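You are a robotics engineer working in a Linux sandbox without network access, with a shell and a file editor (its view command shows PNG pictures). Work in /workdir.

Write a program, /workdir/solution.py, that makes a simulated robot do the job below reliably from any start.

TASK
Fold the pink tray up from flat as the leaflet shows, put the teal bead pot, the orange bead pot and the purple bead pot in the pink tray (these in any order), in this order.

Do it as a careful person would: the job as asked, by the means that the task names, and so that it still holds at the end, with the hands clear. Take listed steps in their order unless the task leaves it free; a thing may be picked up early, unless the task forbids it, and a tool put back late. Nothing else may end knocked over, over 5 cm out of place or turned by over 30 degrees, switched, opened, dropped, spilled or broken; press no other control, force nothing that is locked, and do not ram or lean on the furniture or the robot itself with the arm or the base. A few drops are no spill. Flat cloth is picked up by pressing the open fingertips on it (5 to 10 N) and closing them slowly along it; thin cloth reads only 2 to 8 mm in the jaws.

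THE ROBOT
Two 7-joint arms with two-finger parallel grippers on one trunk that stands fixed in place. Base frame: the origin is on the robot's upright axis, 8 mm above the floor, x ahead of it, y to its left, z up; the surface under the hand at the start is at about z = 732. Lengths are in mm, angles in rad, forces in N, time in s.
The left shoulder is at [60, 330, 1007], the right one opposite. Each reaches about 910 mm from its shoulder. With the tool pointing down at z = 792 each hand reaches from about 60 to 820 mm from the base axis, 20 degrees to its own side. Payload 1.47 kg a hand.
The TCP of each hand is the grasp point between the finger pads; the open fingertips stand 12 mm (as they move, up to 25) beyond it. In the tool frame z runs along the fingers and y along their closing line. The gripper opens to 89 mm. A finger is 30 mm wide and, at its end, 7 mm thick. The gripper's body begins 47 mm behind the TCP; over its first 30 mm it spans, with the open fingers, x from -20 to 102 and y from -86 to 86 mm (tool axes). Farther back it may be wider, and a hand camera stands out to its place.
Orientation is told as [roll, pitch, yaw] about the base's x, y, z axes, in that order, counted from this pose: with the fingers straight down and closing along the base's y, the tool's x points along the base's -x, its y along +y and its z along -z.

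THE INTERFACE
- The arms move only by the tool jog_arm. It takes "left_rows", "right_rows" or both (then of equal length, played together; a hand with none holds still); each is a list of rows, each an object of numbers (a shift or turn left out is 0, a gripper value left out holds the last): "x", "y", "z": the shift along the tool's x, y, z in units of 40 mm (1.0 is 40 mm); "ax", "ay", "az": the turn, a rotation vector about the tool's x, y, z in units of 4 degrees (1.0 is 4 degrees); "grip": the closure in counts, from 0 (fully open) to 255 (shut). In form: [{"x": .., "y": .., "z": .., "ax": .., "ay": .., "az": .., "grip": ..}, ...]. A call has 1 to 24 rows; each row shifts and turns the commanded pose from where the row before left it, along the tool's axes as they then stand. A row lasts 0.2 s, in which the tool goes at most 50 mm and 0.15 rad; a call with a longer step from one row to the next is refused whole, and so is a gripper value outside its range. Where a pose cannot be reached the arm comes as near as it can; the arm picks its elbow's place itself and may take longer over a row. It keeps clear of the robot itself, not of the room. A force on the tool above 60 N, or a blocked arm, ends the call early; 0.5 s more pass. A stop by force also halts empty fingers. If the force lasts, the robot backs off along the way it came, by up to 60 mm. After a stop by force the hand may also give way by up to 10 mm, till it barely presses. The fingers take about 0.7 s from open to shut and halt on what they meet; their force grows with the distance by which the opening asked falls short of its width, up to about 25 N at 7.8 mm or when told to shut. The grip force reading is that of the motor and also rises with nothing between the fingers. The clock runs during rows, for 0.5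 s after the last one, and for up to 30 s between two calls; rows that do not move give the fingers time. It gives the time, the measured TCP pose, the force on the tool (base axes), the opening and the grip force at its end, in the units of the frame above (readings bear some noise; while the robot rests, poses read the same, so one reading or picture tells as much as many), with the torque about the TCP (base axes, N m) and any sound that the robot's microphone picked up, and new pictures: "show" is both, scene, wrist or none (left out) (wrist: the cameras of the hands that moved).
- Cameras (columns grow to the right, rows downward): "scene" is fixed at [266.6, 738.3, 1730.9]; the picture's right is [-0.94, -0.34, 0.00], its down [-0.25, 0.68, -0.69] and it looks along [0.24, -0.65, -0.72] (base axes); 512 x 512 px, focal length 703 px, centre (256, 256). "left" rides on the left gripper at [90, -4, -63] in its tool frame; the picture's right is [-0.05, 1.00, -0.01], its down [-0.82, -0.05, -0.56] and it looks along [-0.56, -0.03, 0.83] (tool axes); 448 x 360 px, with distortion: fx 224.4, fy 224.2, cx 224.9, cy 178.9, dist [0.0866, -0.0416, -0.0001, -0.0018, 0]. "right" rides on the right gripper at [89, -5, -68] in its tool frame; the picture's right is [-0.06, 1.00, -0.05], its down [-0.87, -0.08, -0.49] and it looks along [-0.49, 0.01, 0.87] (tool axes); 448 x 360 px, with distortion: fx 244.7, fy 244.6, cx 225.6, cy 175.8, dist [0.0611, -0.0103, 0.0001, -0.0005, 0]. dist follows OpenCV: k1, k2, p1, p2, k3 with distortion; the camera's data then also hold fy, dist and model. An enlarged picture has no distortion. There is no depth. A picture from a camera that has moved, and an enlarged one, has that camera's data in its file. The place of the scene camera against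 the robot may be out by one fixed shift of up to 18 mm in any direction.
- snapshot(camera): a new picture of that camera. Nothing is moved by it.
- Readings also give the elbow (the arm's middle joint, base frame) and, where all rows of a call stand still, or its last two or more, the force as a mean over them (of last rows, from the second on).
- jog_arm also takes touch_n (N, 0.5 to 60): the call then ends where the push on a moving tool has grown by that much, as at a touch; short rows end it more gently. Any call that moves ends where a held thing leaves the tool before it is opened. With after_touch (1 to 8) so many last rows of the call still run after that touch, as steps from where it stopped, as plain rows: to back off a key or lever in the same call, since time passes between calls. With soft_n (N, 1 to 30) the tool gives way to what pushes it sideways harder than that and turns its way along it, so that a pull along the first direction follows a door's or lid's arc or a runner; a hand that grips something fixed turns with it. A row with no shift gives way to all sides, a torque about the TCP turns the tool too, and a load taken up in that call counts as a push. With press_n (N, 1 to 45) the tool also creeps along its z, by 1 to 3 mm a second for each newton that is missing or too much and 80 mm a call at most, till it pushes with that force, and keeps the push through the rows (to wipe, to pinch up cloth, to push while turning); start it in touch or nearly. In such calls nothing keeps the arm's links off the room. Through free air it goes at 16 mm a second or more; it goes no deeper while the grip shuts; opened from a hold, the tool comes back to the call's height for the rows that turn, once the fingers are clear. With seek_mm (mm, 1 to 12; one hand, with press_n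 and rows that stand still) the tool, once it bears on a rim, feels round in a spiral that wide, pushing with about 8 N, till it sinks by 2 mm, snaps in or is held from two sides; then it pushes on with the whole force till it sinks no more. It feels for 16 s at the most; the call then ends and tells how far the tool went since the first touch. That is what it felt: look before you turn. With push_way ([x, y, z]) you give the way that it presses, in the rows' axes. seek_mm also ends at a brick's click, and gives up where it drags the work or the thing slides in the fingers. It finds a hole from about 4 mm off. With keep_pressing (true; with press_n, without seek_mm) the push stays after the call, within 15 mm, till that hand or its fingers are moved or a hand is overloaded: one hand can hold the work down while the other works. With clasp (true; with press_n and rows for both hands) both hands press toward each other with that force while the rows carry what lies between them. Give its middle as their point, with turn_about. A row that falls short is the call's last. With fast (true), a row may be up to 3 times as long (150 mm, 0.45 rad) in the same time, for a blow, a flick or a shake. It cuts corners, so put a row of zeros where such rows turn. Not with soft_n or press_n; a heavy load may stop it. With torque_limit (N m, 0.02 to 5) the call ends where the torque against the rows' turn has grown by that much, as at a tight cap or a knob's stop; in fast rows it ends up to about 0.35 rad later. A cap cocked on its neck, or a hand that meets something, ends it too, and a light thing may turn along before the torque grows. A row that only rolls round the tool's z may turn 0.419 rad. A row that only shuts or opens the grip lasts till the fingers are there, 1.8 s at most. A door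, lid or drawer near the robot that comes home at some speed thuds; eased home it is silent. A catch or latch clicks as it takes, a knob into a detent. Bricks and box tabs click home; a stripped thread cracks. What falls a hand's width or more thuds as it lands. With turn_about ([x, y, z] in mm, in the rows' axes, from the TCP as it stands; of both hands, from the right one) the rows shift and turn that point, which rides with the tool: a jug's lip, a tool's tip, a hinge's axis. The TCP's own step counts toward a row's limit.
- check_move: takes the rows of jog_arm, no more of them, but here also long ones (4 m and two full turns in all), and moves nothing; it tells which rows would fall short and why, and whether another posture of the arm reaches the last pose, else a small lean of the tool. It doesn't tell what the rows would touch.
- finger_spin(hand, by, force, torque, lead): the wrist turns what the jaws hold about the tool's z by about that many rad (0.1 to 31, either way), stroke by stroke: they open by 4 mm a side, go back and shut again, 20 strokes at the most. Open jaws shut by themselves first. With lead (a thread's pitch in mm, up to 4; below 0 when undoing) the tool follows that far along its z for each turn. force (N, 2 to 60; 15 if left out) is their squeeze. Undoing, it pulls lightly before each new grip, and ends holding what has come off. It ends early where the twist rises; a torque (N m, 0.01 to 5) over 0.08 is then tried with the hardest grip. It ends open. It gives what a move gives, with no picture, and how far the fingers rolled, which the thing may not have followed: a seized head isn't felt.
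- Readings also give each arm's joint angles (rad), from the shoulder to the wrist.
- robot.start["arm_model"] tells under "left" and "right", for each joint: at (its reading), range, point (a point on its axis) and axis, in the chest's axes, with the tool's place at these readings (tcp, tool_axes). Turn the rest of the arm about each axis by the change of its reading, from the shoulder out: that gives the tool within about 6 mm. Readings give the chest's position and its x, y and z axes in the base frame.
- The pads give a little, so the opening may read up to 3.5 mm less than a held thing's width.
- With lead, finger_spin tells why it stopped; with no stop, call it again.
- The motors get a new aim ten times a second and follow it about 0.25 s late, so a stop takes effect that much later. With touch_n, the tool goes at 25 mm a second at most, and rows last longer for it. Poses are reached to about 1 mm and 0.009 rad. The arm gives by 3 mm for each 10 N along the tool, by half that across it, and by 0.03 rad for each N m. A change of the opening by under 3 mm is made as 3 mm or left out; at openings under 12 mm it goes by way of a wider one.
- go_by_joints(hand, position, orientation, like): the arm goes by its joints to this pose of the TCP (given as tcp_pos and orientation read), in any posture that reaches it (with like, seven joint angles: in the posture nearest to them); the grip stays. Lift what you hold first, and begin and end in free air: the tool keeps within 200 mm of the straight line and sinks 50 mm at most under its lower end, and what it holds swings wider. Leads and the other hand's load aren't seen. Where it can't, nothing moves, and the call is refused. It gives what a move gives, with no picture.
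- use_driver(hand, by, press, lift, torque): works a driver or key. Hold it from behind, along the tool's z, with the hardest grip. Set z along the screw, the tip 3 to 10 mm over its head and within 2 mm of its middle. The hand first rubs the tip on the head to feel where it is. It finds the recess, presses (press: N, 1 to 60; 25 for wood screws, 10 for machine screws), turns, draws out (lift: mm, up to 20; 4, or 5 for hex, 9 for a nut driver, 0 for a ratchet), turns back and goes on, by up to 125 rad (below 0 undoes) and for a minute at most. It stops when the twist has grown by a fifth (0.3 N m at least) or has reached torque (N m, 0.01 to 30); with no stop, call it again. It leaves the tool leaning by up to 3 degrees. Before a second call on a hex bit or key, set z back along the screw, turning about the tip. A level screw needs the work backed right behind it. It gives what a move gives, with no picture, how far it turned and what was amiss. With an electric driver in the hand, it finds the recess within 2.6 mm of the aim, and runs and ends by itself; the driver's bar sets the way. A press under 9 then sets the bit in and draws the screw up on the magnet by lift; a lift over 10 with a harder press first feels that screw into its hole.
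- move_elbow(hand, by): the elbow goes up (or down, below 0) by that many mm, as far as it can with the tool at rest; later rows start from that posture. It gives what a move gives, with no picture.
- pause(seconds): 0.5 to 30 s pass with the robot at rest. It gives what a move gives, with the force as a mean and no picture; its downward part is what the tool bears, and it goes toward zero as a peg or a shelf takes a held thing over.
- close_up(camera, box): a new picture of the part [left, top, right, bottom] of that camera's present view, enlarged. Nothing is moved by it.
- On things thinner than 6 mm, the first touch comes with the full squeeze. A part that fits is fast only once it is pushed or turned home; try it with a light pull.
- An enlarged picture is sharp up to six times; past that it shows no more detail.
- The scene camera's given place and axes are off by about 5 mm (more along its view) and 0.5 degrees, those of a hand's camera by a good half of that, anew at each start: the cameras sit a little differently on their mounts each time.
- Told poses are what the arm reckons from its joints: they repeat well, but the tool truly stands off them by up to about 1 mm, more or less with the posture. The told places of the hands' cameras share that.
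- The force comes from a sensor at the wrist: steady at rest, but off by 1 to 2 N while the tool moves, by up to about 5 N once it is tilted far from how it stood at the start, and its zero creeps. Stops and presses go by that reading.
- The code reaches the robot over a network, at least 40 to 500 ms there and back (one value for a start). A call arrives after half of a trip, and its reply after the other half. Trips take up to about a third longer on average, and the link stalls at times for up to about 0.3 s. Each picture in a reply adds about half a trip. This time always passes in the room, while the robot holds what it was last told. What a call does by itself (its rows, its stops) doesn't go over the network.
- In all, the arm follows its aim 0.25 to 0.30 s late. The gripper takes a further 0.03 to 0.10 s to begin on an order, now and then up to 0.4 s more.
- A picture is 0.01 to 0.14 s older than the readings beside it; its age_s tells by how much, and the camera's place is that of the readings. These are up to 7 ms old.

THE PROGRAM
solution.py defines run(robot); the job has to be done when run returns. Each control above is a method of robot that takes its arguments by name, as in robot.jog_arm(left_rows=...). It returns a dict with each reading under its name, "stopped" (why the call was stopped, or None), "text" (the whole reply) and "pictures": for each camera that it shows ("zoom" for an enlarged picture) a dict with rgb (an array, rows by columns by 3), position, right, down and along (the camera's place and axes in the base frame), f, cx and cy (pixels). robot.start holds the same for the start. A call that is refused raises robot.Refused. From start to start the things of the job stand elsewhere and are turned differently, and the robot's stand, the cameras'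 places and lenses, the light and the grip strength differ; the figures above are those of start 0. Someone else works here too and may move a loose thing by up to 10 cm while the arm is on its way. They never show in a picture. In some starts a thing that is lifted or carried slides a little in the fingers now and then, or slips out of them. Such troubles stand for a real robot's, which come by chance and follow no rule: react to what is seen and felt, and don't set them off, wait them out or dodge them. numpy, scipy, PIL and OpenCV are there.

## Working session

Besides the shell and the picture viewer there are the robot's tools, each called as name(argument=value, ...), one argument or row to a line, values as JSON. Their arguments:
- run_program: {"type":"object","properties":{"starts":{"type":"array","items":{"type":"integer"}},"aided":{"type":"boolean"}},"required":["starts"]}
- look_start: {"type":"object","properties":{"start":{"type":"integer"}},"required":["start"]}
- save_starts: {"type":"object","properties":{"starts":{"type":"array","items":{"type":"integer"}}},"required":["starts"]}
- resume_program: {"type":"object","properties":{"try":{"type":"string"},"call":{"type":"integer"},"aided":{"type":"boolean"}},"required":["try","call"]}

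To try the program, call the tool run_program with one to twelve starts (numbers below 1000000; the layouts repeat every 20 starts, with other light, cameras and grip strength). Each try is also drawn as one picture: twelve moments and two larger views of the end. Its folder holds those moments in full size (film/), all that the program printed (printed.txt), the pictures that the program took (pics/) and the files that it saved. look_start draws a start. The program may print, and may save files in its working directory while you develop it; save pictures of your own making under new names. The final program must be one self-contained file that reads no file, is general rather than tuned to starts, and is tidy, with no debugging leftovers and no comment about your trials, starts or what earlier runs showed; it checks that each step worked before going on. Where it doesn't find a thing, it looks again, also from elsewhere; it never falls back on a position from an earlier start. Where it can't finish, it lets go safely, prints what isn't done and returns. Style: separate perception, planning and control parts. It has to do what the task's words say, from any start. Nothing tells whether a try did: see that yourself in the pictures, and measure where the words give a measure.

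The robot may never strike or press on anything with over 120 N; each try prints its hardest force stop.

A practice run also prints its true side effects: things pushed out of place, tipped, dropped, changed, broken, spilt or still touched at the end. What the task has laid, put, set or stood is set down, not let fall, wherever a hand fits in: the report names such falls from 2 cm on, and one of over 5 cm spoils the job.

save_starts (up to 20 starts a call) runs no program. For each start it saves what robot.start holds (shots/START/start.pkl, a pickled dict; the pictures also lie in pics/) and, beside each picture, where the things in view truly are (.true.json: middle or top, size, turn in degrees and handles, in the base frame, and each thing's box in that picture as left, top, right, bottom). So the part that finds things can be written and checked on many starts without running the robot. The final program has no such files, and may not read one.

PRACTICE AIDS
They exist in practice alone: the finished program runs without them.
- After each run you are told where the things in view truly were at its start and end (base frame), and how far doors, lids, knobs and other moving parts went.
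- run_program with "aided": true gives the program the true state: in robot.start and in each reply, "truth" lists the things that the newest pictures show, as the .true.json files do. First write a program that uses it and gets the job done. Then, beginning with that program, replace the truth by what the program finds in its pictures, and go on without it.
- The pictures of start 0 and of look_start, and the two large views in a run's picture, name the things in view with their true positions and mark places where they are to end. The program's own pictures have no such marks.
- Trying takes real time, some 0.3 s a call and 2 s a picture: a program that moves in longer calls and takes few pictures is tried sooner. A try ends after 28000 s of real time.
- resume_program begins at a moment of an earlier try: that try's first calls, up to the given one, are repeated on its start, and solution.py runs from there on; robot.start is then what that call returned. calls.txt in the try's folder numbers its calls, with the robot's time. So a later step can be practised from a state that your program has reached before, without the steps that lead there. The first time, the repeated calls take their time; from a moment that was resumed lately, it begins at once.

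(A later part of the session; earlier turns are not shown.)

View /workdir/dev/scenes0.png

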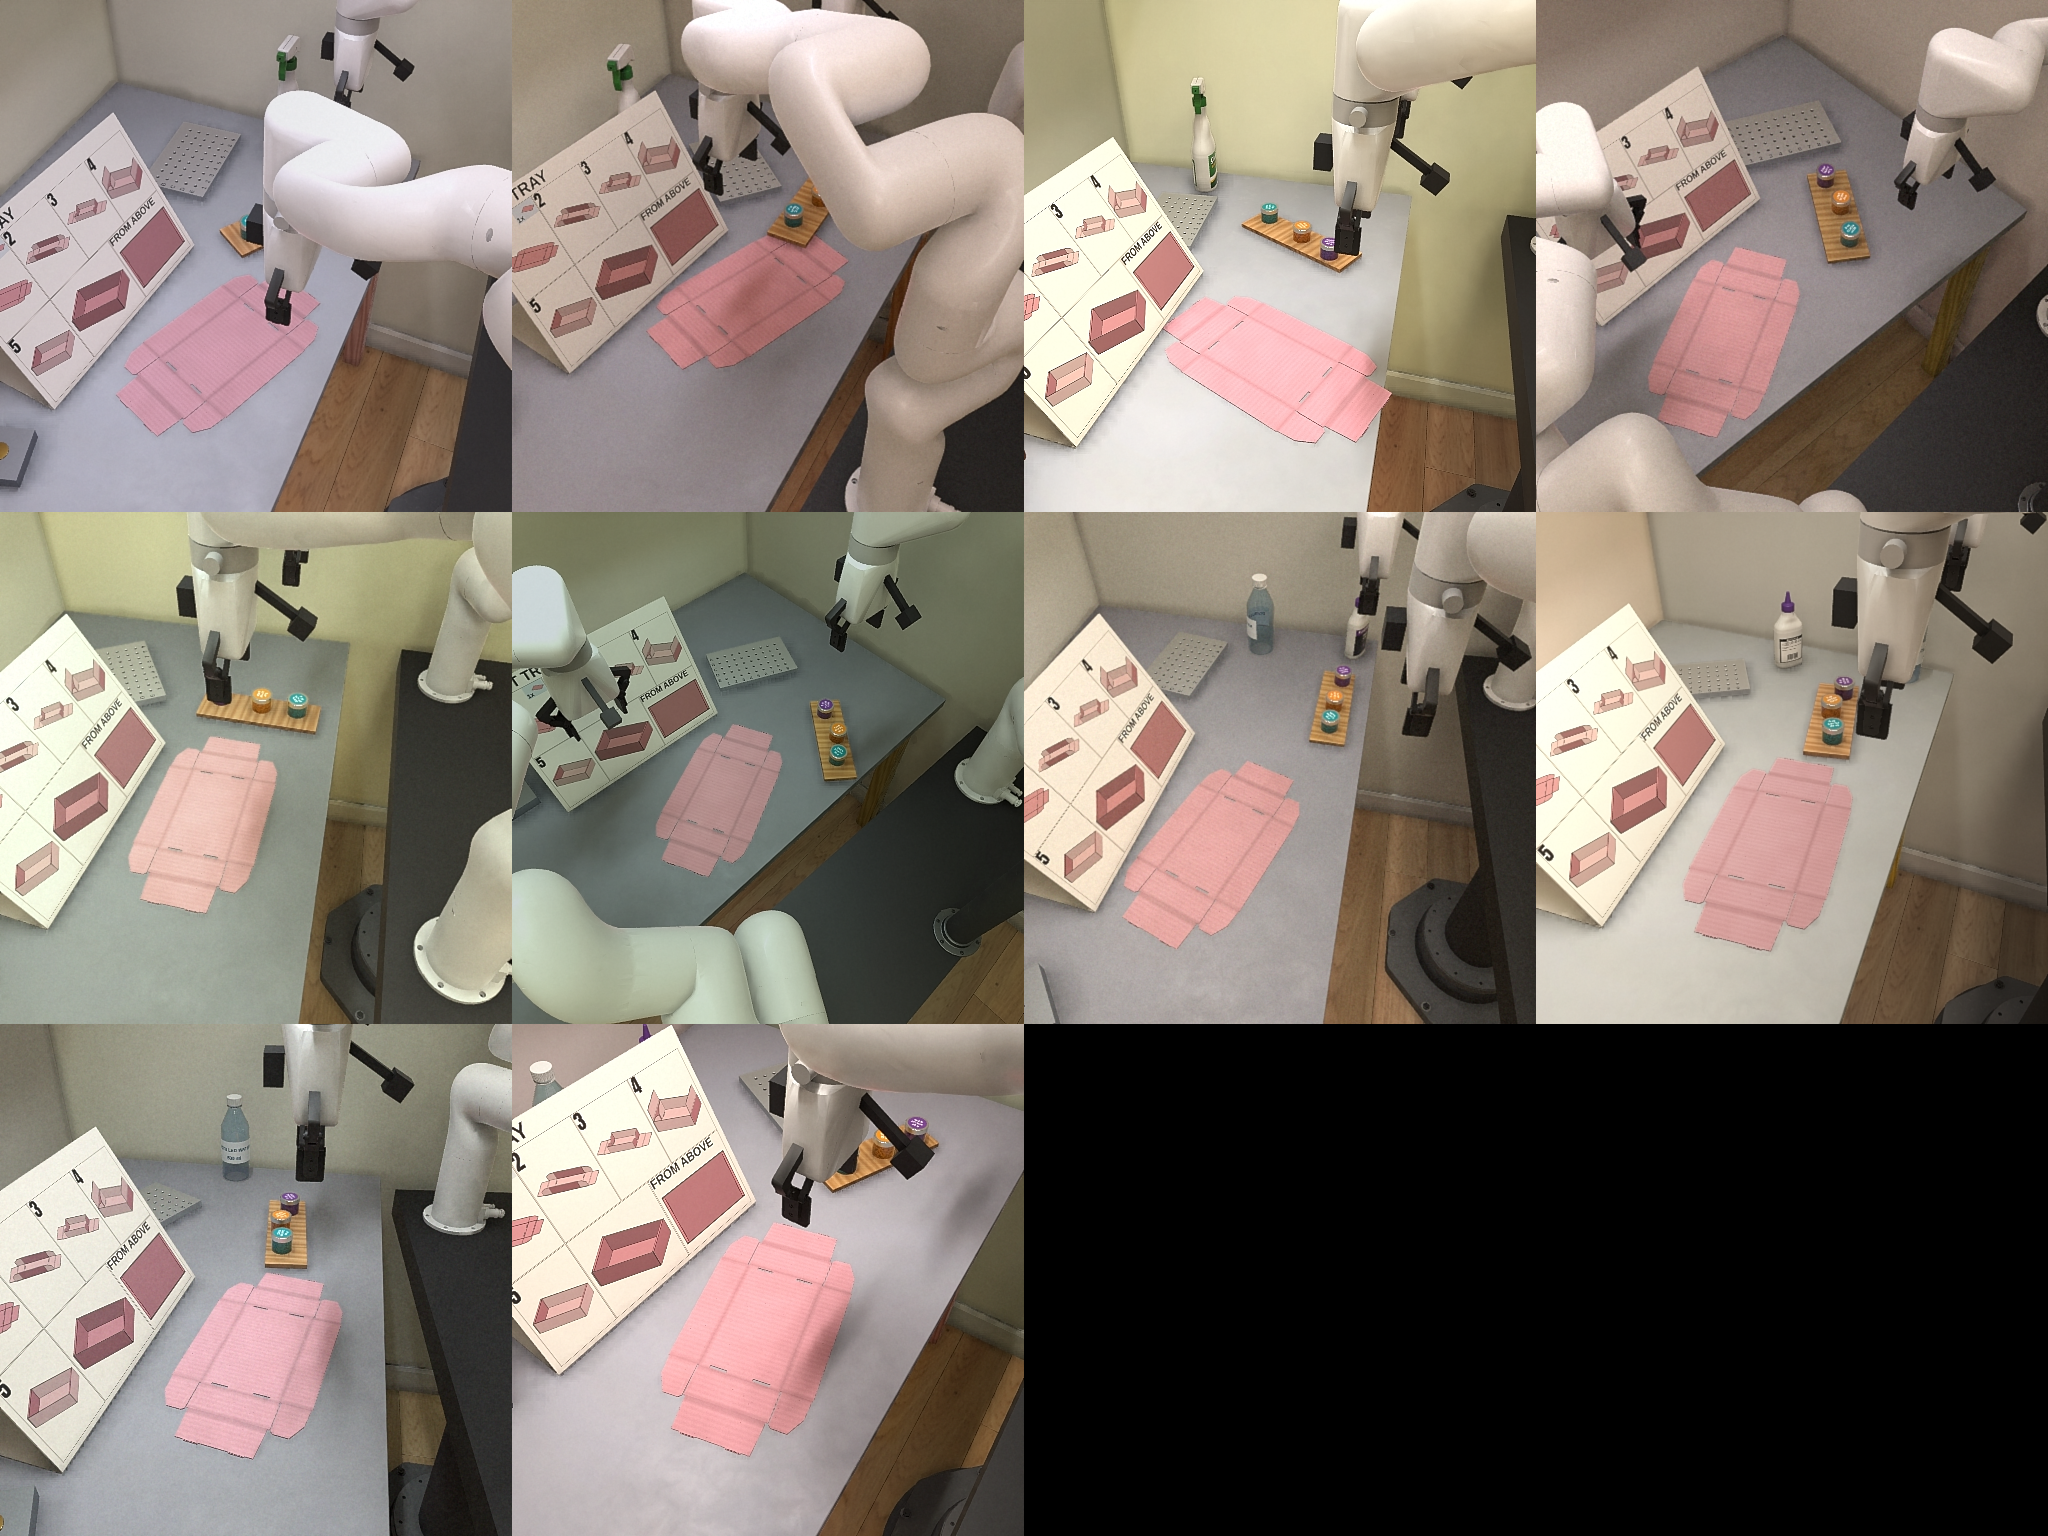

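View /workdir/dev/scenes1.png

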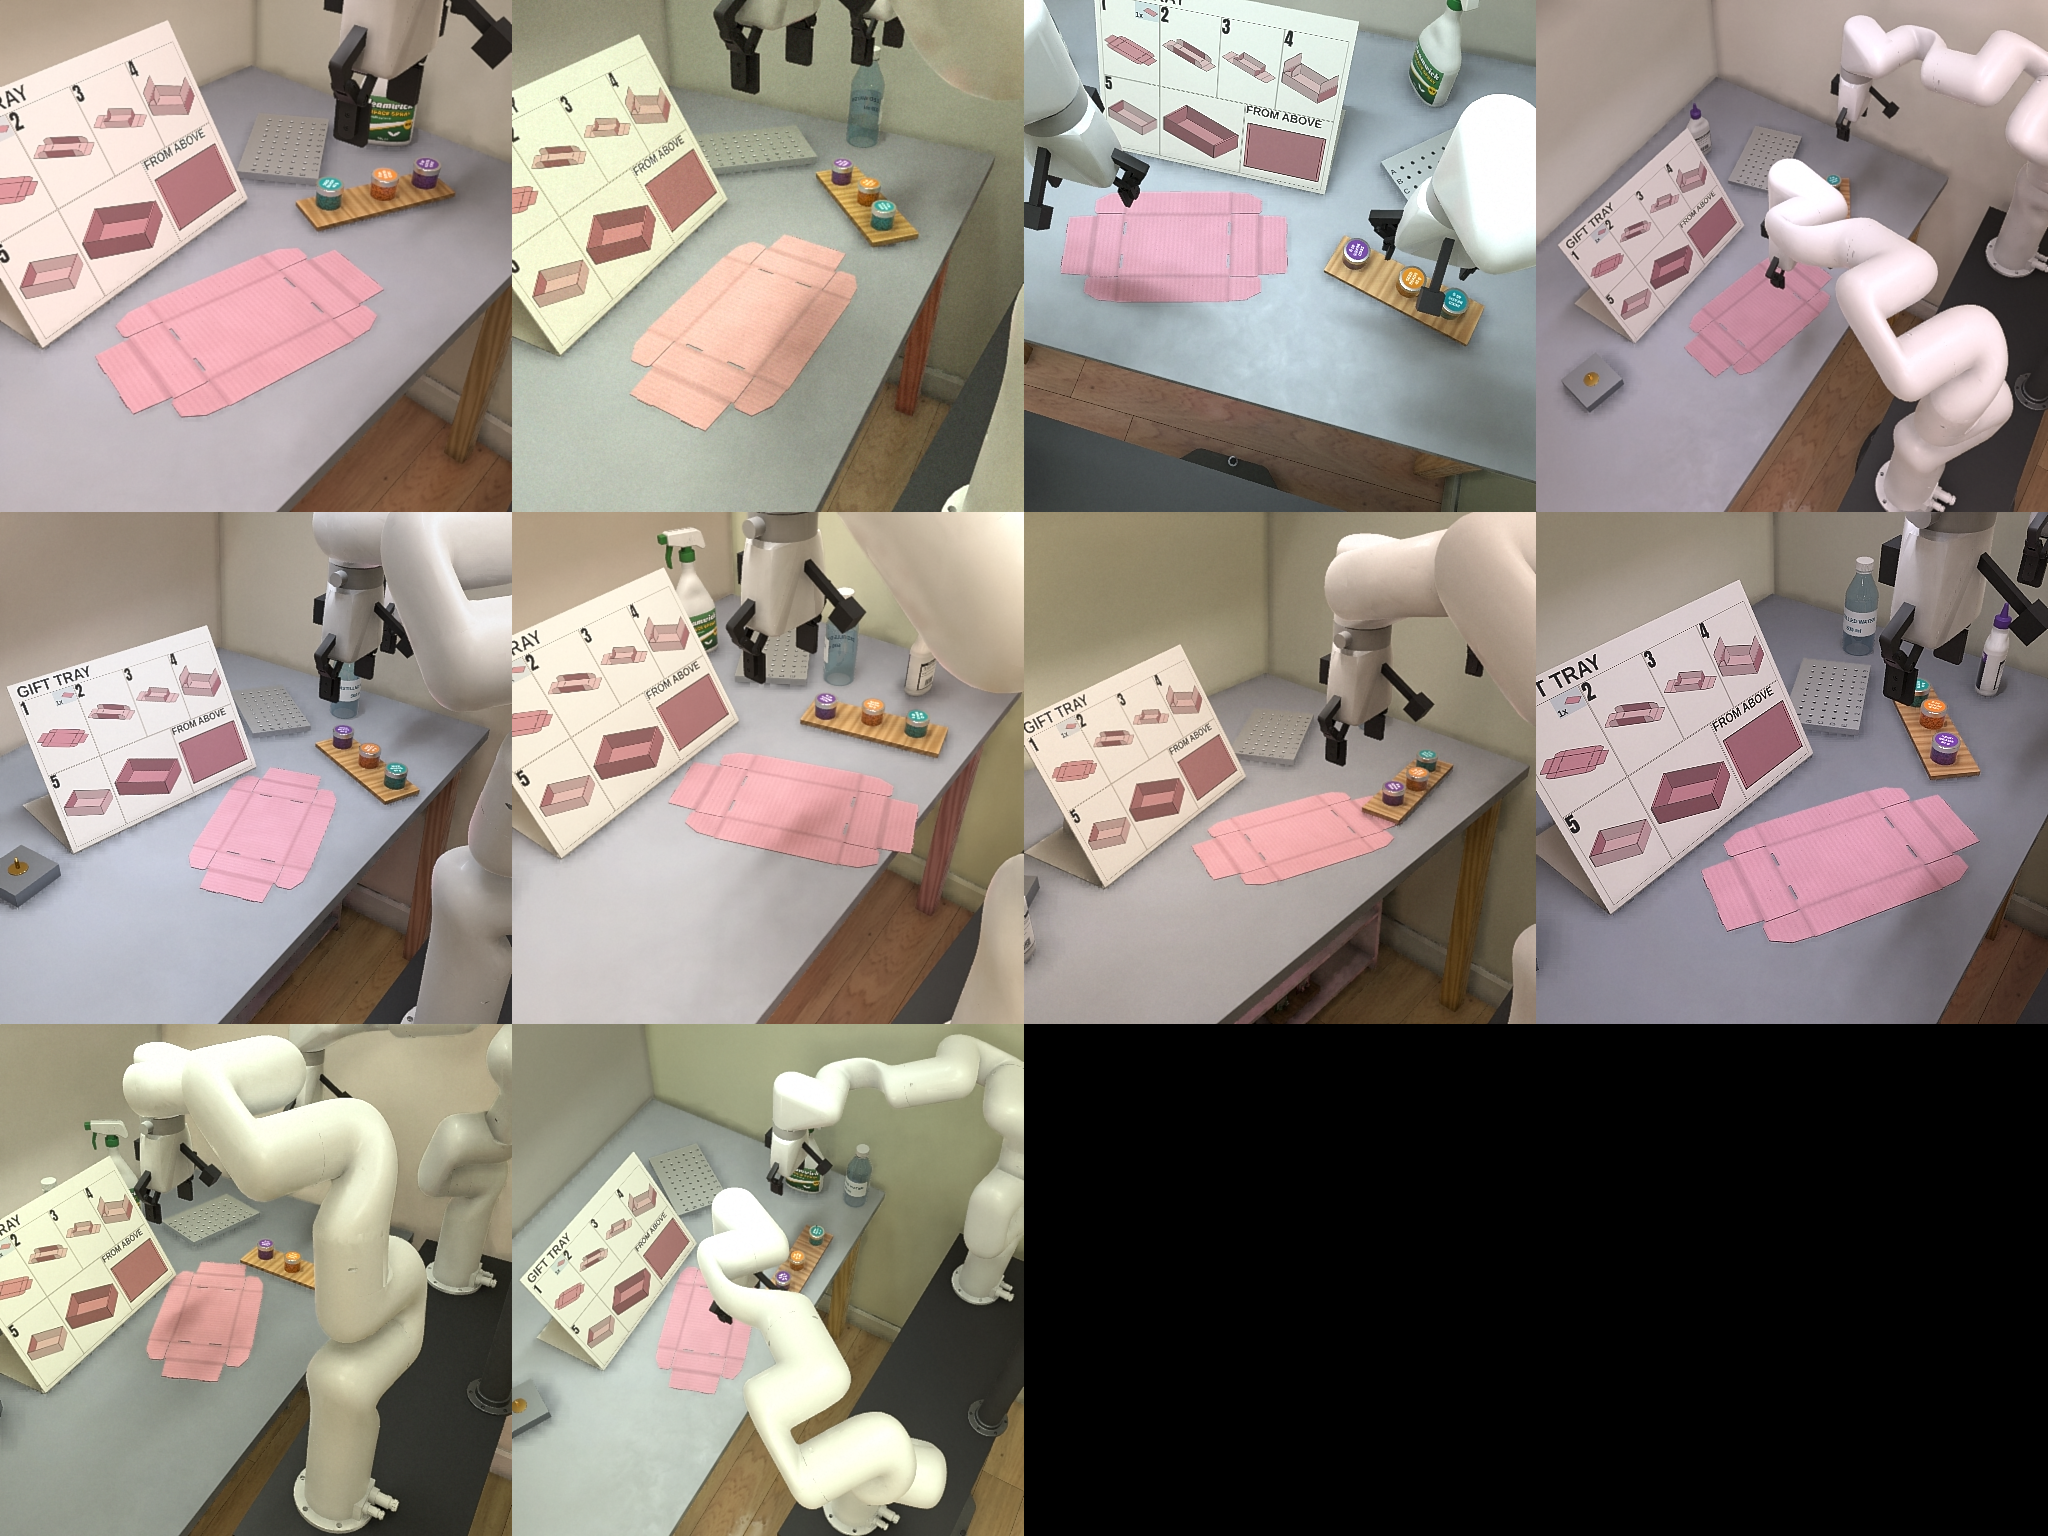

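```bash
cd /workdir && cat > dev/truth.py <<'E'
import json,glob,pickle
def things(s):
    out={}
    for c in ('scene','left','right'):
        for t in json.load(open(f'/workdir/shots/{s}/pics/000_{c}.true.json'))['things']:
            k=(t['name'],tuple(t.get('centre',t.get('top'))))
            out[k]=t
    return list(out.values())
if __name__=='__main__':
  for s in range(20):
    d=pickle.load(open(f'shots/{s}/start.pkl','rb'))
    print('==',s,d['left_tcp_pos'],d['left_orientation'],d['right_tcp_pos'],d['right_orientation'],d['pictures']['scene']['position'],d['pictures']['scene']['f'])
    for t in things(s):
        if 'moves' in t: continue
        print('   ',t['name'],t.get('centre',t.get('top')),t['size'],t['yaw'],t.get('tilt'),t.get('foot_top_z'))
E
python3 dev/truth.py | grep -v "inside" | cut -c1-150
```

```text
== 0 [437.4, 150.9, 1034.6] [0.0, 0.0, 0.002] [499.5, -374.6, 975.3] [0.0, 0.0, 0.002] [ 266.6  738.3 1730.9] 703.4
    pink tray [575.0, 68.0, 732.0] [191.0, 117.0, 2.0] 65.0 0 [731.0, 733.0]
    bead pot [626.0, -194.0, 762.0] [42.0, 42.0, 37.0] -170.0 0 [743.0, 780.0]
    bead pot [591.0, -268.0, 762.0] [42.0, 42.0, 37.0] 69.0 0 [743.0, 780.0]
    bead pot [529.0, -314.0, 762.0] [42.0, 42.0, 37.0] -66.0 0 [743.0, 780.0]
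    spray bottle [656.0, -493.0, 866.0] [111.0, 58.0, 270.0] -91.0 0 [731.0, 1001.0]
    pot board [582.0, -260.0, 737.0] [85.0, 245.0, 12.0] 144.0 0 [731.0, 743.0]
== 1 [451.6, 101.4, 1024.3] [-0.004, 0.003, 0.004] [477.5, -326.6, 1009.9] [0.0, 0.0, 0.0] [ -25.5  799.4 1684.1] 703.4
    pink tray [429.0, 90.0, 742.0] [191.0, 117.0, 2.0] -109.0 0 [741.0, 743.0]
    bead pot [452.0, -106.0, 771.0] [39.0, 39.0, 32.0] 94.0 0 [755.0, 788.0]
    bead pot [434.0, -187.0, 771.0] [39.0, 39.0, 32.0] 171.0 0 [754.0, 787.0]
    bead pot [454.0, -258.0, 770.0] [39.0, 39.0, 32.0] -139.0 0 [754.0, 787.0]
    pot board [448.0, -185.0, 748.0] [83.0, 256.0, 12.0] -177.0 0 [741.0, 756.0]
    gift tray leaflet [671.0, 170.0, 874.0] [420.0, 193.0, 265.0] -95.0 0 [741.0, 1006.0]
== 2 [445.0, 128.5, 1000.4] [0.002, 0.0, -0.002] [426.0, -181.7, 1040.7] [0.0, 0.0, 0.0] [ 375.2  720.2 1364.7] 524.2
    pink tray [557.0, 156.0, 750.0] [191.0, 117.0, 2.0] 160.0 0 [749.0, 751.0]
    bead pot [685.0, -247.0, 777.0] [40.0, 40.0, 33.0] -78.0 0 [760.0, 794.0]
    bead pot [595.0, -190.0, 777.0] [40.0, 40.0, 33.0] -43.0 0 [760.0, 794.0]
    bead pot [525.0, -144.0, 777.0] [40.0, 40.0, 33.0] -179.0 0 [760.0, 794.0]
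    bottle of distilled water [519.0, -413.0, 844.0] [66.0, 66.0, 191.0] 41.0 0 [749.0, 940.0]
    pot board [601.0, -194.0, 754.0] [79.0, 270.0, 12.0] 66.0 0 [749.0, 760.0]
== 3 [593.2, 269.4, 995.1] [0.0, 0.0, 0.0] [342.7, -189.8, 1001.0] [-0.002, 0.0, 0.002] [ -63.9  502.8 1849.6] 703.4
    pink tray [485.0, 144.0, 744.0] [191.0, 117.0, 2.0] -62.0 0 [743.0, 745.0]
    bead pot [470.0, -168.0, 774.0] [40.0, 40.0, 37.0] 100.0 0 [756.0, 793.0]
    bead pot [539.0, -216.0, 774.0] [40.0, 40.0, 37.0] -63.0 0 [756.0, 793.0]
    bead pot [612.0, -247.0, 774.0] [40.0, 40.0, 37.0] -69.0 0 [756.0, 793.0]
    gift tray leaflet [764.0, 94.0, 876.0] [420.0, 193.0, 265.0] -87.0 0 [743.0, 1009.0]
    pot board [535.0, -203.0, 749.0] [85.0, 235.0, 12.0] -125.0 0 [743.0, 756.0]
== 4 [433.0, 162.2, 1059.4] [0.0, 0.0, 0.0] [409.4, -216.9, 1034.6] [0.0, 0.0, 0.0] [ 289.5  700.8 1465.8] 509.9
    pink tray [485.0, 154.0, 743.0] [191.0, 117.0, 2.0] -90.0 0 [742.0, 744.0]
    bead pot [376.0, -142.0, 773.0] [44.0, 44.0, 37.0] -54.0 0 [754.0, 791.0]
    bead pot [452.0, -140.0, 773.0] [44.0, 44.0, 37.0] -89.0 0 [754.0, 791.0]
    bead pot [544.0, -145.0, 773.0] [44.0, 44.0, 37.0] -119.0 0 [754.0, 791.0]
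    pot board [456.0, -133.0, 748.0] [84.0, 257.0, 12.0] -90.0 0 [742.0, 754.0]
== 5 [576.9, 293.3, 992.1] [-0.002, -0.002, 0.002] [363.3, -145.5, 1084.0] [0.0, 0.0, 0.0] [ -17.6  407.5 1621.1] 446.6
    pink tray [430.0, 145.0, 750.0] [191.0, 117.0, 2.0] -62.0 0 [749.0, 751.0]
    bead pot [317.0, -108.0, 778.0] [41.0, 41.0, 33.0] -174.0 0 [761.0, 795.0]
    bead pot [363.0, -156.0, 778.0] [41.0, 41.0, 33.0] -101.0 0 [761.0, 795.0]
    bead pot [436.0, -188.0, 778.0] [41.0, 41.0, 33.0] 134.0 0 [761.0, 795.0]
    gift tray leaflet [711.0, 221.0, 882.0] [420.0, 193.0, 265.0] -89.0 0 [749.0, 1014.0]
    pot board [371.0, -148.0, 755.0] [75.0, 238.0, 12.0] -127.0 0 [749.0, 761.0]
    brooch back [715.0, 505.0, 782.0] [30.0, 30.0, 29.0] -89.0 0 [768.0, 796.0]
    steel bench block [715.0, 505.0, 762.0] [84.0, 84.0, 25.0] -89.0 0 [749.0, 774.0]
== 6 [365.4, 140.7, 1082.0] [0.001, 0.0, 0.0] [427.9, -176.4, 1047.3] [0.0, 0.0, 0.0] [ 456.9  635.2 1494.6] 499.5
    pink tray [644.0, 171.0, 742.0] [191.0, 117.0, 2.0] 69.0 0 [741.0, 743.0]
    bead pot [469.0, -139.0, 770.0] [40.0, 40.0, 35.0] 138.0 0 [752.0, 787.0]
    bead pot [465.0, -204.0, 770.0] [40.0, 40.0, 35.0] 91.0 0 [752.0, 787.0]
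    bead pot [451.0, -295.0, 770.0] [40.0, 40.0, 35.0] 28.0 0 [752.0, 787.0]
    pot board [465.0, -213.0, 747.0] [74.0, 236.0, 11.0] 177.0 0 [741.0, 752.0]
    glue bottle [428.0, -429.0, 829.0] [66.0, 42.0, 175.0] -115.0 0 [741.0, 916.0]
    bottle of distilled water [664.0, -415.0, 837.0] [66.0, 66.0, 191.0] 72.0 0 [741.0, 933.0]
== 7 [436.6, 155.7, 1057.7] [0.0, 0.0, 0.0] [401.9, -229.9, 1064.7] [0.0, 0.0, 0.0] [ 361.8  624.8 1368.1] 535.0
    pink tray [585.0, 99.0, 736.0] [191.0, 117.0, 2.0] -87.0 0 [735.0, 737.0]
    bead pot [564.0, -162.0, 766.0] [43.0, 43.0, 36.0] 33.0 0 [748.0, 785.0]
    bead pot [589.0, -242.0, 766.0] [43.0, 43.0, 36.0] 52.0 0 [748.0, 785.0]
    bead pot [583.0, -318.0, 766.0] [43.0, 43.0, 36.0] 118.0 0 [748.0, 785.0]
    bottle of distilled water [474.0, -459.0, 831.0] [66.0, 66.0, 191.0] -75.0 0 [735.0, 927.0]
    pot board [583.0, -239.0, 742.0] [86.0, 244.0, 13.0] -171.0 0 [735.0, 748.0]
== 8 [383.0, 81.3, 1057.6] [0.0, -0.002, 0.0] [388.2, -252.1, 1069.6] [0.002, 0.0, -0.002] [ 395.4  701.9 1327.3] 549.4
    pink tray [440.0, 89.0, 743.0] [191.0, 117.0, 2.0] -105.0 0 [742.0, 744.0]
    bead pot [417.0, -173.0, 773.0] [41.0, 41.0, 36.0] -101.0 0 [755.0, 791.0]
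    bead pot [421.0, -240.0, 773.0] [41.0, 41.0, 36.0] -143.0 0 [755.0, 791.0]
    bead pot [405.0, -318.0, 773.0] [41.0, 41.0, 36.0] 119.0 0 [755.0, 791.0]
    pot board [409.0, -246.0, 749.0] [78.0, 244.0, 12.0] -179.0 0 [742.0, 755.0]
== 9 [450.6, 105.3, 1012.5] [0.0, 0.0, 0.0] [415.7, -203.6, 1044.0] [0.0, 0.0, 0.0] [ 224.8  553.  1468.9] 612.4
    pink tray [508.0, 134.0, 739.0] [191.0, 117.0, 2.0] -77.0 0 [738.0, 740.0]
    bead pot [568.0, -211.0, 768.0] [41.0, 41.0, 38.0] 92.0 0 [749.0, 787.0]
    bead pot [532.0, -283.0, 768.0] [41.0, 41.0, 38.0] -56.0 0 [749.0, 787.0]
    bead pot [501.0, -345.0, 768.0] [41.0, 41.0, 38.0] -178.0 0 [749.0, 787.0]
    pot board [542.0, -273.0, 743.0] [75.0, 234.0, 11.0] 155.0 0 [738.0, 749.0]
== 10 [389.6, 31.2, 1085.8] [0.0, 0.002, -0.001] [480.3, -342.5, 1051.0] [0.0, 0.0, -0.002] [ 147.2  535.1 1368.8] 667.7
    pink tray [533.0, 40.0, 745.0] [191.0, 117.0, 2.0] -109.0 0 [744.0, 746.0]
    bead pot [585.0, -245.0, 774.0] [45.0, 45.0, 38.0] -81.0 0 [755.0, 793.0]
    bead pot [528.0, -322.0, 774.0] [45.0, 45.0, 38.0] 127.0 0 [755.0, 793.0]
    bead pot [488.0, -394.0, 774.0] [45.0, 45.0, 38.0] 106.0 0 [755.0, 793.0]
    spray bottle [626.0, -504.0, 879.0] [111.0, 58.0, 270.0] -154.0 0 [744.0, 1014.0]
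    pot board [533.0, -310.0, 750.0] [78.0, 256.0, 11.0] 149.0 0 [744.0, 755.0]
    glue bottle [317.0, -499.0, 832.0] [66.0, 42.0, 175.0] 110.0 0 [744.0, 919.0]
    wire jig plate [747.0, -361.0, 752.0] [222.0, 139.0, 15.0] -63.0 0 [744.0, 760.0]
== 11 [424.6, 183.6, 1074.5] [0.0, 0.0, -0.002] [447.8, -117.8, 1011.8] [0.0, 0.0, -0.002] [  63.5  696.4 1297.6] 619.9
    pink tray [445.0, 198.0, 733.0] [191.0, 117.0, 2.0] -85.0 0 [732.0, 734.0]
    bead pot [393.0, -86.0, 763.0] [39.0, 39.0, 36.0] -40.0 0 [745.0, 780.0]
    bead pot [446.0, -138.0, 763.0] [39.0, 39.0, 36.0] 85.0 0 [745.0, 780.0]
    bead pot [517.0, -174.0, 763.0] [39.0, 39.0, 36.0] 85.0 0 [745.0, 780.0]
    pot board [453.0, -138.0, 738.0] [81.0, 236.0, 13.0] -127.0 0 [732.0, 745.0]
    bottle of distilled water [572.0, -363.0, 827.0] [66.0, 66.0, 191.0] 2.0 0 [732.0, 923.0]
== 12 [427.8, 177.1, 1042.6] [0.0, 0.0, 0.0] [474.6, -244.6, 985.4] [0.0, 0.0, 0.0] [ 127.9 -145.8 1675.4] 583.9
    pink tray [491.0, 143.0, 746.0] [191.0, 117.0, 2.0] 107.0 0 [745.0, 747.0]
    bead pot [507.0, -328.0, 775.0] [45.0, 45.0, 36.0] 82.0 0 [758.0, 793.0]
    bead pot [525.0, -257.0, 775.0] [45.0, 45.0, 36.0] -15.0 0 [758.0, 793.0]
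    bead pot [548.0, -159.0, 775.0] [45.0, 45.0, 36.0] 175.0 0 [758.0, 793.0]
    pot board [520.0, -250.0, 751.0] [75.0, 259.0, 13.0] -13.0 0 [745.0, 758.0]
== 13 [448.3, 114.4, 987.2] [0.0, 0.0, 0.0] [521.5, -330.1, 981.5] [0.0, 0.0, 0.002] [  41.2  842.3 2166.2] 703.4
    pink tray [530.0, 107.0, 735.0] [191.0, 117.0, 2.0] -106.0 0 [734.0, 736.0]
    bead pot [552.0, -315.0, 762.0] [43.0, 43.0, 33.0] 52.0 0 [746.0, 779.0]
    bead pot [511.0, -233.0, 762.0] [43.0, 43.0, 33.0] -14.0 0 [746.0, 779.0]
    bead pot [470.0, -173.0, 762.0] [43.0, 43.0, 33.0] -42.0 0 [746.0, 779.0]
    pot board [508.0, -239.0, 740.0] [81.0, 252.0, 12.0] 27.0 0 [734.0, 746.0]
== 14 [378.8, 97.9, 1070.6] [0.0, 0.0, 0.0] [492.2, -305.1, 979.1] [0.0, 0.0, 0.0] [ -83.3  928.8 1524.9] 703.4
    pink tray [515.0, 107.0, 744.0] [191.0, 117.0, 2.0] 109.0 0 [743.0, 745.0]
    bead pot [390.0, -143.0, 774.0] [45.0, 45.0, 37.0] -138.0 0 [756.0, 792.0]
    bead pot [468.0, -178.0, 774.0] [45.0, 45.0, 37.0] -88.0 0 [756.0, 792.0]
    bead pot [550.0, -210.0, 774.0] [45.0, 45.0, 37.0] -149.0 0 [756.0, 792.0]
    bottle of distilled water [634.0, -355.0, 839.0] [66.0, 66.0, 191.0] -100.0 0 [743.0, 935.0]
    pot board [471.0, -170.0, 750.0] [83.0, 245.0, 12.0] -114.0 0 [743.0, 756.0]
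    wire jig plate [773.0, -246.0, 751.0] [214.0, 134.0, 15.0] -37.0 0 [743.0, 758.0]
== 15 [468.5, 178.2, 1019.4] [-0.002, 0.0, 0.0] [513.4, -230.6, 976.0] [-0.002, -0.002, 0.004] [  48.6  663.8 1374.2] 587.6
    pink tray [478.0, 138.0, 734.0] [191.0, 117.0, 2.0] -155.0 0 [733.0, 735.0]
    bead pot [429.0, -146.0, 764.0] [43.0, 43.0, 35.0] 132.0 0 [746.0, 781.0]
    bead pot [508.0, -124.0, 764.0] [43.0, 43.0, 35.0] -163.0 0 [746.0, 781.0]
    bead pot [585.0, -83.0, 764.0] [43.0, 43.0, 35.0] 0.0 0 [746.0, 781.0]
    glue bottle [510.0, -292.0, 821.0] [66.0, 42.0, 175.0] 88.0 0 [733.0, 908.0]
    bottle of distilled water [655.0, -220.0, 829.0] [66.0, 66.0, 191.0] 67.0 0 [733.0, 925.0]
    pot board [500.0, -118.0, 740.0] [85.0, 258.0, 13.0] -72.0 0 [733.0, 746.0]
== 16 [447.7, 116.8, 1024.5] [0.0, 0.002, 0.002] [441.2, -300.7, 1023.5] [0.0, 0.0, 0.002] [ -18.3  856.4 1484.7] 703.4
    pink tray [614.0, 22.0, 741.0] [191.0, 117.0, 2.0] -115.0 0 [740.0, 742.0]
    bead pot [545.0, -324.0, 769.0] [45.0, 45.0, 33.0] -20.0 0 [753.0, 786.0]
    bead pot [523.0, -244.0, 770.0] [45.0, 45.0, 33.0] 79.0 0 [753.0, 787.0]
    bead pot [531.0, -166.0, 771.0] [45.0, 45.0, 33.0] -35.0 0 [754.0, 787.0]
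    pot board [536.0, -242.0, 747.0] [79.0, 261.0, 12.0] 4.0 0 [740.0, 755.0]
== 17 [378.7, 98.1, 1079.9] [-0.002, 0.0, 0.0] [394.1, -243.4, 1077.2] [0.004, -0.002, 0.0] [ 127.3  595.1 1420.2] 629.6
    pink tray [453.0, 103.0, 749.0] [191.0, 117.0, 2.0] -117.0 0 [748.0, 750.0]
    bead pot [568.0, -278.0, 778.0] [45.0, 45.0, 36.0] -58.0 0 [760.0, 795.0]
    bead pot [512.0, -238.0, 778.0] [45.0, 45.0, 36.0] 17.0 0 [760.0, 795.0]
    bead pot [449.0, -166.0, 778.0] [45.0, 45.0, 36.0] -163.0 0 [760.0, 795.0]
    glue bottle [494.0, -417.0, 836.0] [66.0, 42.0, 175.0] 107.0 0 [748.0, 923.0]
    pot board [510.0, -231.0, 754.0] [83.0, 261.0, 11.0] 48.0 0 [748.0, 760.0]
== 18 [514.3, 97.7, 1011.7] [0.0, 0.0, -0.002] [445.1, -308.5, 1025.8] [0.002, -0.001, 0.002] [-131.4  900.8 1586.1] 630.8
    pink tray [473.0, 53.0, 737.0] [191.0, 117.0, 2.0] 112.0 0 [736.0, 738.0]
    bead pot [297.0, -184.0, 764.0] [40.0, 40.0, 35.0] -74.0 0 [747.0, 782.0]
    bead pot [390.0, -173.0, 764.0] [40.0, 40.0, 35.0] 0.0 0 [747.0, 782.0]
    bead pot [468.0, -189.0, 764.0] [40.0, 40.0, 35.0] 10.0 0 [747.0, 782.0]
    gift tray leaflet [703.0, 184.0, 868.0] [420.0, 193.0, 265.0] -89.0 0 [736.0, 1001.0]
    pot board [390.0, -179.0, 741.0] [80.0, 242.0, 11.0] -93.0 0 [736.0, 747.0]
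== 19 [412.5, 209.2, 1069.5] [0.0, 0.002, 0.002] [544.5, -191.5, 980.1] [0.0, -0.002, 0.002] [ -28.2  815.  2194.6] 703.4
    pink tray [566.0, 123.0, 748.0] [191.0, 117.0, 2.0] -67.0 0 [747.0, 749.0]
    bead pot [467.0, -221.0, 779.0] [40.0, 40.0, 37.0] -77.0 0 [760.0, 797.0]
    bead pot [468.0, -125.0, 779.0] [40.0, 40.0, 37.0] 110.0 0 [760.0, 797.0]
    bead pot [465.0, -52.0, 779.0] [40.0, 40.0, 37.0] -130.0 0 [760.0, 797.0]
    spray bottle [601.0, -382.0, 882.0] [111.0, 58.0, 270.0] -170.0 0 [747.0, 1017.0]
    pot board [467.0, -139.0, 754.0] [79.0, 239.0, 13.0] 5.0 0 [747.0, 760.0]
    bottle of distilled water [453.0, -412.0, 843.0] [66.0, 66.0, 191.0] 151.0 0 [747.0, 939.0]
```

```bash
cd /workdir && cat > solution.py <<'E'
import numpy as np, json
def run(robot):
    print(json.dumps(robot.start.get('truth')))
    for box in ([70,0,210,140],[200,10,340,150],[70,60,210,200],[200,70,340,210],[30,170,170,310],[140,170,280,310],[0,90,140,230],[330,150,500,320]):
        r=robot.close_up(camera='scene',box=box)
        print(r['text'][:300])
    print(json.dumps(r.get('truth')))
E
python3 - <<'E'
import sys; sys.path.insert(0,'/workdir/dev')
from truth import things
for s in (4,12):
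  for t in things(s):
    if 'tray' in t['name']: print({k:v for k,v in t.items() if k!='box'})
E
```

```text
{'name': 'pink tray', 'centre': [485.0, 154.0, 743.0], 'size': [191.0, 117.0, 2.0], 'yaw': -90.0, 'tilt': 0, 'foot_top_z': [742.0, 744.0]}
{'name': 'pink tray inside', 'top': [489.0, 154.0, 744.0], 'size': [152.0, 91.0], 'yaw': -90.0}
{'name': 'pink tray front wall', 'centre': [403.0, 154.0, 743.0], 'moves': 'turns', 'axis': [0.0, 1.0, 0.0], 'pivot': [426.0, 154.0, 743.0], 'now': -0.0, 'shut_open': [90.0, 0.0]}
{'name': 'pink tray left front ear', 'centre': [404.0, 273.0, 743.0], 'handles': [[408.0, 294.0, 743.0]], 'moves': 'turns', 'axis': [1.0, 0.0, 0.0], 'pivot': [402.0, 247.0, 743.0], 'now': -0.0, 'shut_open': [90.0, 0.0]}
{'name': 'pink tray left outer wall', 'centre': [484.0, 273.0, 743.0], 'moves': 'turns', 'axis': [1.0, 0.0, 0.0], 'pivot': [484.0, 250.0, 743.0], 'now': 0.0, 'shut_open': [90.0, 0.0]}
{'name': 'pink tray right front ear', 'centre': [405.0, 35.0, 743.0], 'handles': [[409.0, 14.0, 743.0]], 'moves': 'turns', 'axis': [-1.0, 0.0, 0.0], 'pivot': [403.0, 61.0, 743.0], 'now': -0.0, 'shut_open': [90.0, 0.0]}
{'name': 'pink tray back wall', 'centre': [566.0, 154.0, 743.0], 'moves': 'turns', 'axis': [0.0, -1.0, 0.0], 'pivot': [543.0, 154.0, 743.0], 'now': -0.0, 'shut_open': [90.0, 0.0]}
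{'name': 'pink tray right outer wall', 'centre': [485.0, 35.0, 743.0], 'moves': 'turns', 'axis': [-1.0, 0.0, 0.0], 'pivot': [485.0, 58.0, 743.0], 'now': 0.0, 'shut_open': [90.0, 0.0]}
{'name': 'pink tray left wall top', 'centre': [484.0, 298.0, 743.0], 'moves': 'turns', 'axis': [1.0, 0.0, 0.0], 'pivot': [484.0, 296.0, 743.0], 'now': -0.0, 'shut_open': [90.0, 0.0]}
{'name': 'pink tray right wall top', 'centre': [485.0, 10.0, 743.0], 'moves': 'turns', 'axis': [-1.0, 0.0, 0.0], 'pivot': [485.0, 12.0, 743.0], 'now': -0.0, 'shut_open': [90.0, 0.0]}
{'name': 'pink tray left inner wall', 'centre': [484.0, 323.0, 743.0], 'handles': [[484.0, 338.0, 743.0]], 'moves': 'turns', 'axis': [1.0, 0.0, 0.0], 'pivot': [484.0, 301.0, 743.0], 'now': -0.0, 'shut_open': [90.0, 0.0]}
{'name': 'pink tray left back ear', 'centre': [564.0, 273.0, 743.0], 'handles': [[560.0, 294.0, 743.0]], 'moves': 'turns', 'axis': [1.0, 0.0, 0.0], 'pivot': [566.0, 248.0, 743.0], 'now': 0.0, 'shut_open': [90.0, 0.0]}
{'name': 'pink tray', 'centre': [491.0, 143.0, 746.0], 'size': [191.0, 117.0, 2.0], 'yaw': 107.0, 'tilt': 0, 'foot_top_z': [745.0, 747.0]}
{'name': 'pink tray inside', 'top': [488.0, 142.0, 747.0], 'size': [152.0, 91.0], 'yaw': 107.0}
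{'name': 'pink tray back wall', 'centre': [413.0, 120.0, 746.0], 'moves': 'turns', 'axis': [-0.28, 0.96, 0.0], 'pivot': [435.0, 126.0, 746.0], 'now': -0.0, 'shut_open': [90.0, 0.0]}
{'name': 'pink tray right back ear', 'centre': [381.0, 234.0, 746.0], 'handles': [[379.0, 256.0, 746.0]], 'moves': 'turns', 'axis': [0.96, 0.28, 0.0], 'pivot': [386.0, 209.0, 746.0], 'now': -0.0, 'shut_open': [90.0, 0.0]}
{'name': 'pink tray right outer wall', 'centre': [457.0, 257.0, 746.0], 'moves': 'turns', 'axis': [0.96, 0.28, 0.0], 'pivot': [464.0, 235.0, 746.0], 'now': 0.0, 'shut_open': [90.0, 0.0]}
{'name': 'pink tray right wall top', 'centre': [450.0, 281.0, 746.0], 'moves': 'turns', 'axis': [0.96, 0.28, 0.0], 'pivot': [451.0, 279.0, 746.0], 'now': -0.0, 'shut_open': [90.0, 0.0]}
{'name': 'pink tray right inner wall', 'centre': [443.0, 305.0, 746.0], 'handles': [[439.0, 319.0, 746.0]], 'moves': 'turns', 'axis': [0.96, 0.28, 0.0], 'pivot': [450.0, 284.0, 746.0], 'now': -0.0, 'shut_open': [90.0, 0.0]}
{'name': 'pink tray front wall', 'centre': [570.0, 166.0, 746.0], 'moves': 'turns', 'axis': [0.28, -0.96, 0.0], 'pivot': [547.0, 160.0, 746.0], 'now': -0.0, 'shut_open': [90.0, 0.0]}
{'name': 'pink tray right front ear', 'centre': [534.0, 280.0, 746.0], 'handles': [[524.0, 299.0, 746.0]], 'moves': 'turns', 'axis': [0.96, 0.28, 0.0], 'pivot': [543.0, 256.0, 746.0], 'now': -0.0, 'shut_open': [90.0, 0.0]}
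{'name': 'pink tray left inner wall', 'centre': [540.0, -19.0, 746.0], 'handles': [[544.0, -33.0, 746.0]], 'moves': 'turns', 'axis': [-0.96, -0.28, 0.0], 'pivot': [533.0, 3.0, 746.0], 'now': -0.0, 'shut_open': [90.0, 0.0]}
{'name': 'pink tray left back ear', 'centre': [448.0, 6.0, 746.0], 'handles': [[458.0, -13.0, 746.0]], 'moves': 'turns', 'axis': [-0.96, -0.28, 0.0], 'pivot': [439.0, 30.0, 746.0], 'now': 0.0, 'shut_open': [90.0, 0.0]}
{'name': 'pink tray left outer wall', 'centre': [525.0, 29.0, 746.0], 'moves': 'turns', 'axis': [-0.96, -0.28, 0.0], 'pivot': [519.0, 51.0, 746.0], 'now': 0.0, 'shut_open': [90.0, 0.0]}
```

run_program(
  starts=[12],
  aided=true,
)

```text
start 12: the program ran to its end; ended at 1 s after 8 calls; force stops 0; side effects: none; picture: runs/002_start12/film.png
truly, at the start (base frame, mm): pink tray middle [491.0, 143.0, 746.0], turned 107.0 degrees; bead pot middle [507.0, -328.0, 775.0], turned 82.0 degrees; pink tray inside top [488.0, 142.0, 747.0], turned 107.0 degrees; bead pot middle [525.0, -257.0, 775.0], turned -15.0 degrees; bead pot middle [548.0, -159.0, 775.0], turned 175.0 degrees; pot board middle [520.0, -250.0, 751.0], turned -13.0 degrees; pink tray back wall middle [413.0, 120.0, 746.0], turned to -0.0 degrees (shut 90.0, open 0.0); pink tray right back ear middle [381.0, 234.0, 746.0], turned to -0.0 degrees (shut 90.0, open 0.0); pink tray right outer wall middle [457.0, 257.0, 746.0], turned to 0.0 degrees (shut 90.0, open 0.0); pink tray right wall top middle [450.0, 281.0, 746.0], turned to -0.0 degrees (shut 90.0, open 0.0); pink tray right inner wall middle [443.0, 305.0, 746.0], turned to -0.0 degrees (shut 90.0, open 0.0); pink tray front wall middle [570.0, 166.0, 746.0], turned to -0.0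 degrees (shut 90.0, open 0.0); pink tray right front ear middle [534.0, 280.0, 746.0], turned to -0.0 degrees (shut 90.0, open 0.0); pink tray left inner wall middle [540.0, -19.0, 746.0], turned to -0.0 degrees (shut 90.0, open 0.0); pink tray left back ear middle [448.0, 6.0, 746.0], turned to 0.0 degrees (shut 90.0, open 0.0); pink tray left outer wall middle [525.0, 29.0, 746.0], turned to 0.0 degrees (shut 90.0, open 0.0)
truly, at the end (base frame, mm): pink tray middle [491.0, 143.0, 746.0], turned 107.0 degrees; bead pot middle [507.0, -328.0, 775.0], turned 82.0 degrees; pink tray inside top [488.0, 142.0, 747.0], turned 107.0 degrees; bead pot middle [525.0, -257.0, 775.0], turned -15.0 degrees; bead pot middle [548.0, -159.0, 775.0], turned 175.0 degrees; pot board middle [520.0, -250.0, 751.0], turned -13.0 degrees; pink tray back wall middle [413.0, 120.0, 746.0], turned to -0.0 degrees (shut 90.0, open 0.0); pink tray right back ear middle [381.0, 234.0, 746.0], turned to -0.0 degrees (shut 90.0, open 0.0); pink tray right outer wall middle [457.0, 257.0, 746.0], turned to 0.0 degrees (shut 90.0, open 0.0); pink tray right wall top middle [450.0, 281.0, 746.0], turned to -0.0 degrees (shut 90.0, open 0.0); pink tray right inner wall middle [443.0, 305.0, 746.0], turned to -0.0 degrees (shut 90.0, open 0.0); pink tray front wall middle [570.0, 166.0, 746.0], turned to -0.0 degrees (shut 90.0, open 0.0); pink tray right front ear middle [534.0, 280.0, 746.0], turned to -0.0 degrees (shut 90.0, open 0.0); pink tray left inner wall middle [540.0, -19.0, 746.0], turned to -0.0 degrees (shut 90.0, open 0.0); pink tray left back ear middle [448.0, 6.0, 746.0], turned to 0.0 degrees (shut 90.0, open 0.0); pink tray left outer wall middle [525.0, 29.0, 746.0], turned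 to 0.0 degrees (shut 90.0, open 0.0)
truly, parts that move: pink tray back wall turns from 90 (shut) to 0 (open) degrees: -0 at the start, -0 to -0 on the way, -0 at the end; pink tray right back ear turns from 90 (shut) to 0 (open) degrees: -0 at the start, -0 to -0 on the way, -0 at the end; pink tray right outer wall turns from 90 (shut) to 0 (open) degrees: 0 at the start, 0 to 0 on the way, 0 at the end; pink tray right wall top turns from 90 (shut) to 0 (open) degrees: -0 at the start, -0 to -0 on the way, -0 at the end; pink tray right inner wall turns from 90 (shut) to 0 (open) degrees: -0 at the start, -0 to -0 on the way, -0 at the end; pink tray front wall turns from 90 (shut) to 0 (open) degrees: -0 at the start, -0 to -0 on the way, -0 at the end; pink tray right front ear turns from 90 (shut) to 0 (open) degrees: -0 at the start, -0 to -0 on the way, -0 at the end; pink tray left inner wall turns from 90 (shut) to 0 (open) degrees: -0 at the start, -0 to -0 on the way, -0 at the end
ize": [152.0, 91.0], "yaw": 107.0}, {"name": "bead pot", "centre": [525.0, -257.0, 775.0], "size": [45.0, 45.0, 36.0], "yaw": -15.0, "tilt": 0, "foot_top_z": [758.0, 793.0]}, {"name": "bead pot", "centre": [548.0, -159.0, 775.0], "size": [45.0, 45.0, 36.0], "yaw": 175.0, "tilt": 0, "foot_top_z": [758.0, 793.0]}, {"name": "pot board", "centre": [520.0, -250.0, 751.0], "size": [75.0, 259.0, 13.0], "yaw": -13.0, "tilt": 0, "foot_top_z": [745.0, 758.0]}, {"name": "pink tray back wall", "centre": [413.0, 120.0, 746.0], "moves": "turns", "axis": [-0.28, 0.96, 0.0], "pivot": [435.0, 126.0, 746.0], "now": -0.0, "shut_open": [90.0, 0.0]}, {"name": "pink tray right back ear", "centre": [381.0, 234.0, 746.0], "handles": [[379.0, 256.0, 746.0]], "moves": "turns", "axis": [0.96, 0.28, 0.0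], "pivot": [386.0, 209.0, 746.0], "now": -0.0, "shut_open": [90.0, 0.0]}, {"name": "pink tray right outer wall", "centre": [457.0, 257.0, 746.0], "moves": "turns", "axis": [0.96, 0.28, 0.0], "pivot": [464.0, 235.0, 746.0], "now": 0.0, "shut_open": [90.0, 0.0]}, {"name": "pink tray right wall top", "centre": [450.0, 281.0, 746.0], "moves": "turns", "axis": [0.96, 0.28, 0.0], "pivot": [451.0, 279.0, 746.0], "now": -0.0, "shut_open": [90.0, 0.0]}, {"name": "pink tray right inner wall", "centre": [443.0, 305.0, 746.0], "handles": [[439.0, 319.0, 746.0]], "moves": "turns", "axis": [0.96, 0.28, 0.0], "pivot": [450.0, 284.0, 746.0], "now": -0.0, "shut_open": [90.0, 0.0]}, {"name": "pink tray front wall", "centre": [570.0, 166.0, 746.0], "moves": "turns", "axis": [0.28, -0.96, 0.0], "pivot": [547.0, 160.0, 746.0], "now": -0.0, "shut_open": [90.0, 0.0]}, {"name": "pink tray right front ear", "centre": [534.0, 280.0, 746.0], "handles": [[524.0, 299.0, 746.0]], "moves": "turns", "axis": [0.96, 0.28, 0.0], "pivot": [543.0, 256.0, 746.0], "now": -0.0, "shut_open": [90.0, 0.0]}, {"name": "pink tray left inner wall", "centre": [540.0, -19.0, 746.0], "handles": [[544.0, -33.0, 746.0]], "moves": "turns", "axis": [-0.96, -0.28, 0.0], "pivot": [533.0, 3.0, 746.0], "now": -0.0, "shut_open": [90.0, 0.0]}, {"name": "pink tray left back ear", "centre": [448.0, 6.0, 746.0], "handles": [[458.0, -13.0, 746.0]], "moves": "turns", "axis": [-0.96, -0.28, 0.0], "pivot": [439.0, 30.0, 746.0], "now": 0.0, "shut_open": [90.0, 0.0]}, {"name": "pink tray left outer wall", "centre": [525.0, 29.0, 746.0], "moves": "turns", "axis": [-0.96, -0.28, 0.0], "pivot": [519.0, 51.0, 746.0], "now": 0.0, "shut_open": [90.0, 0.0]}]
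```

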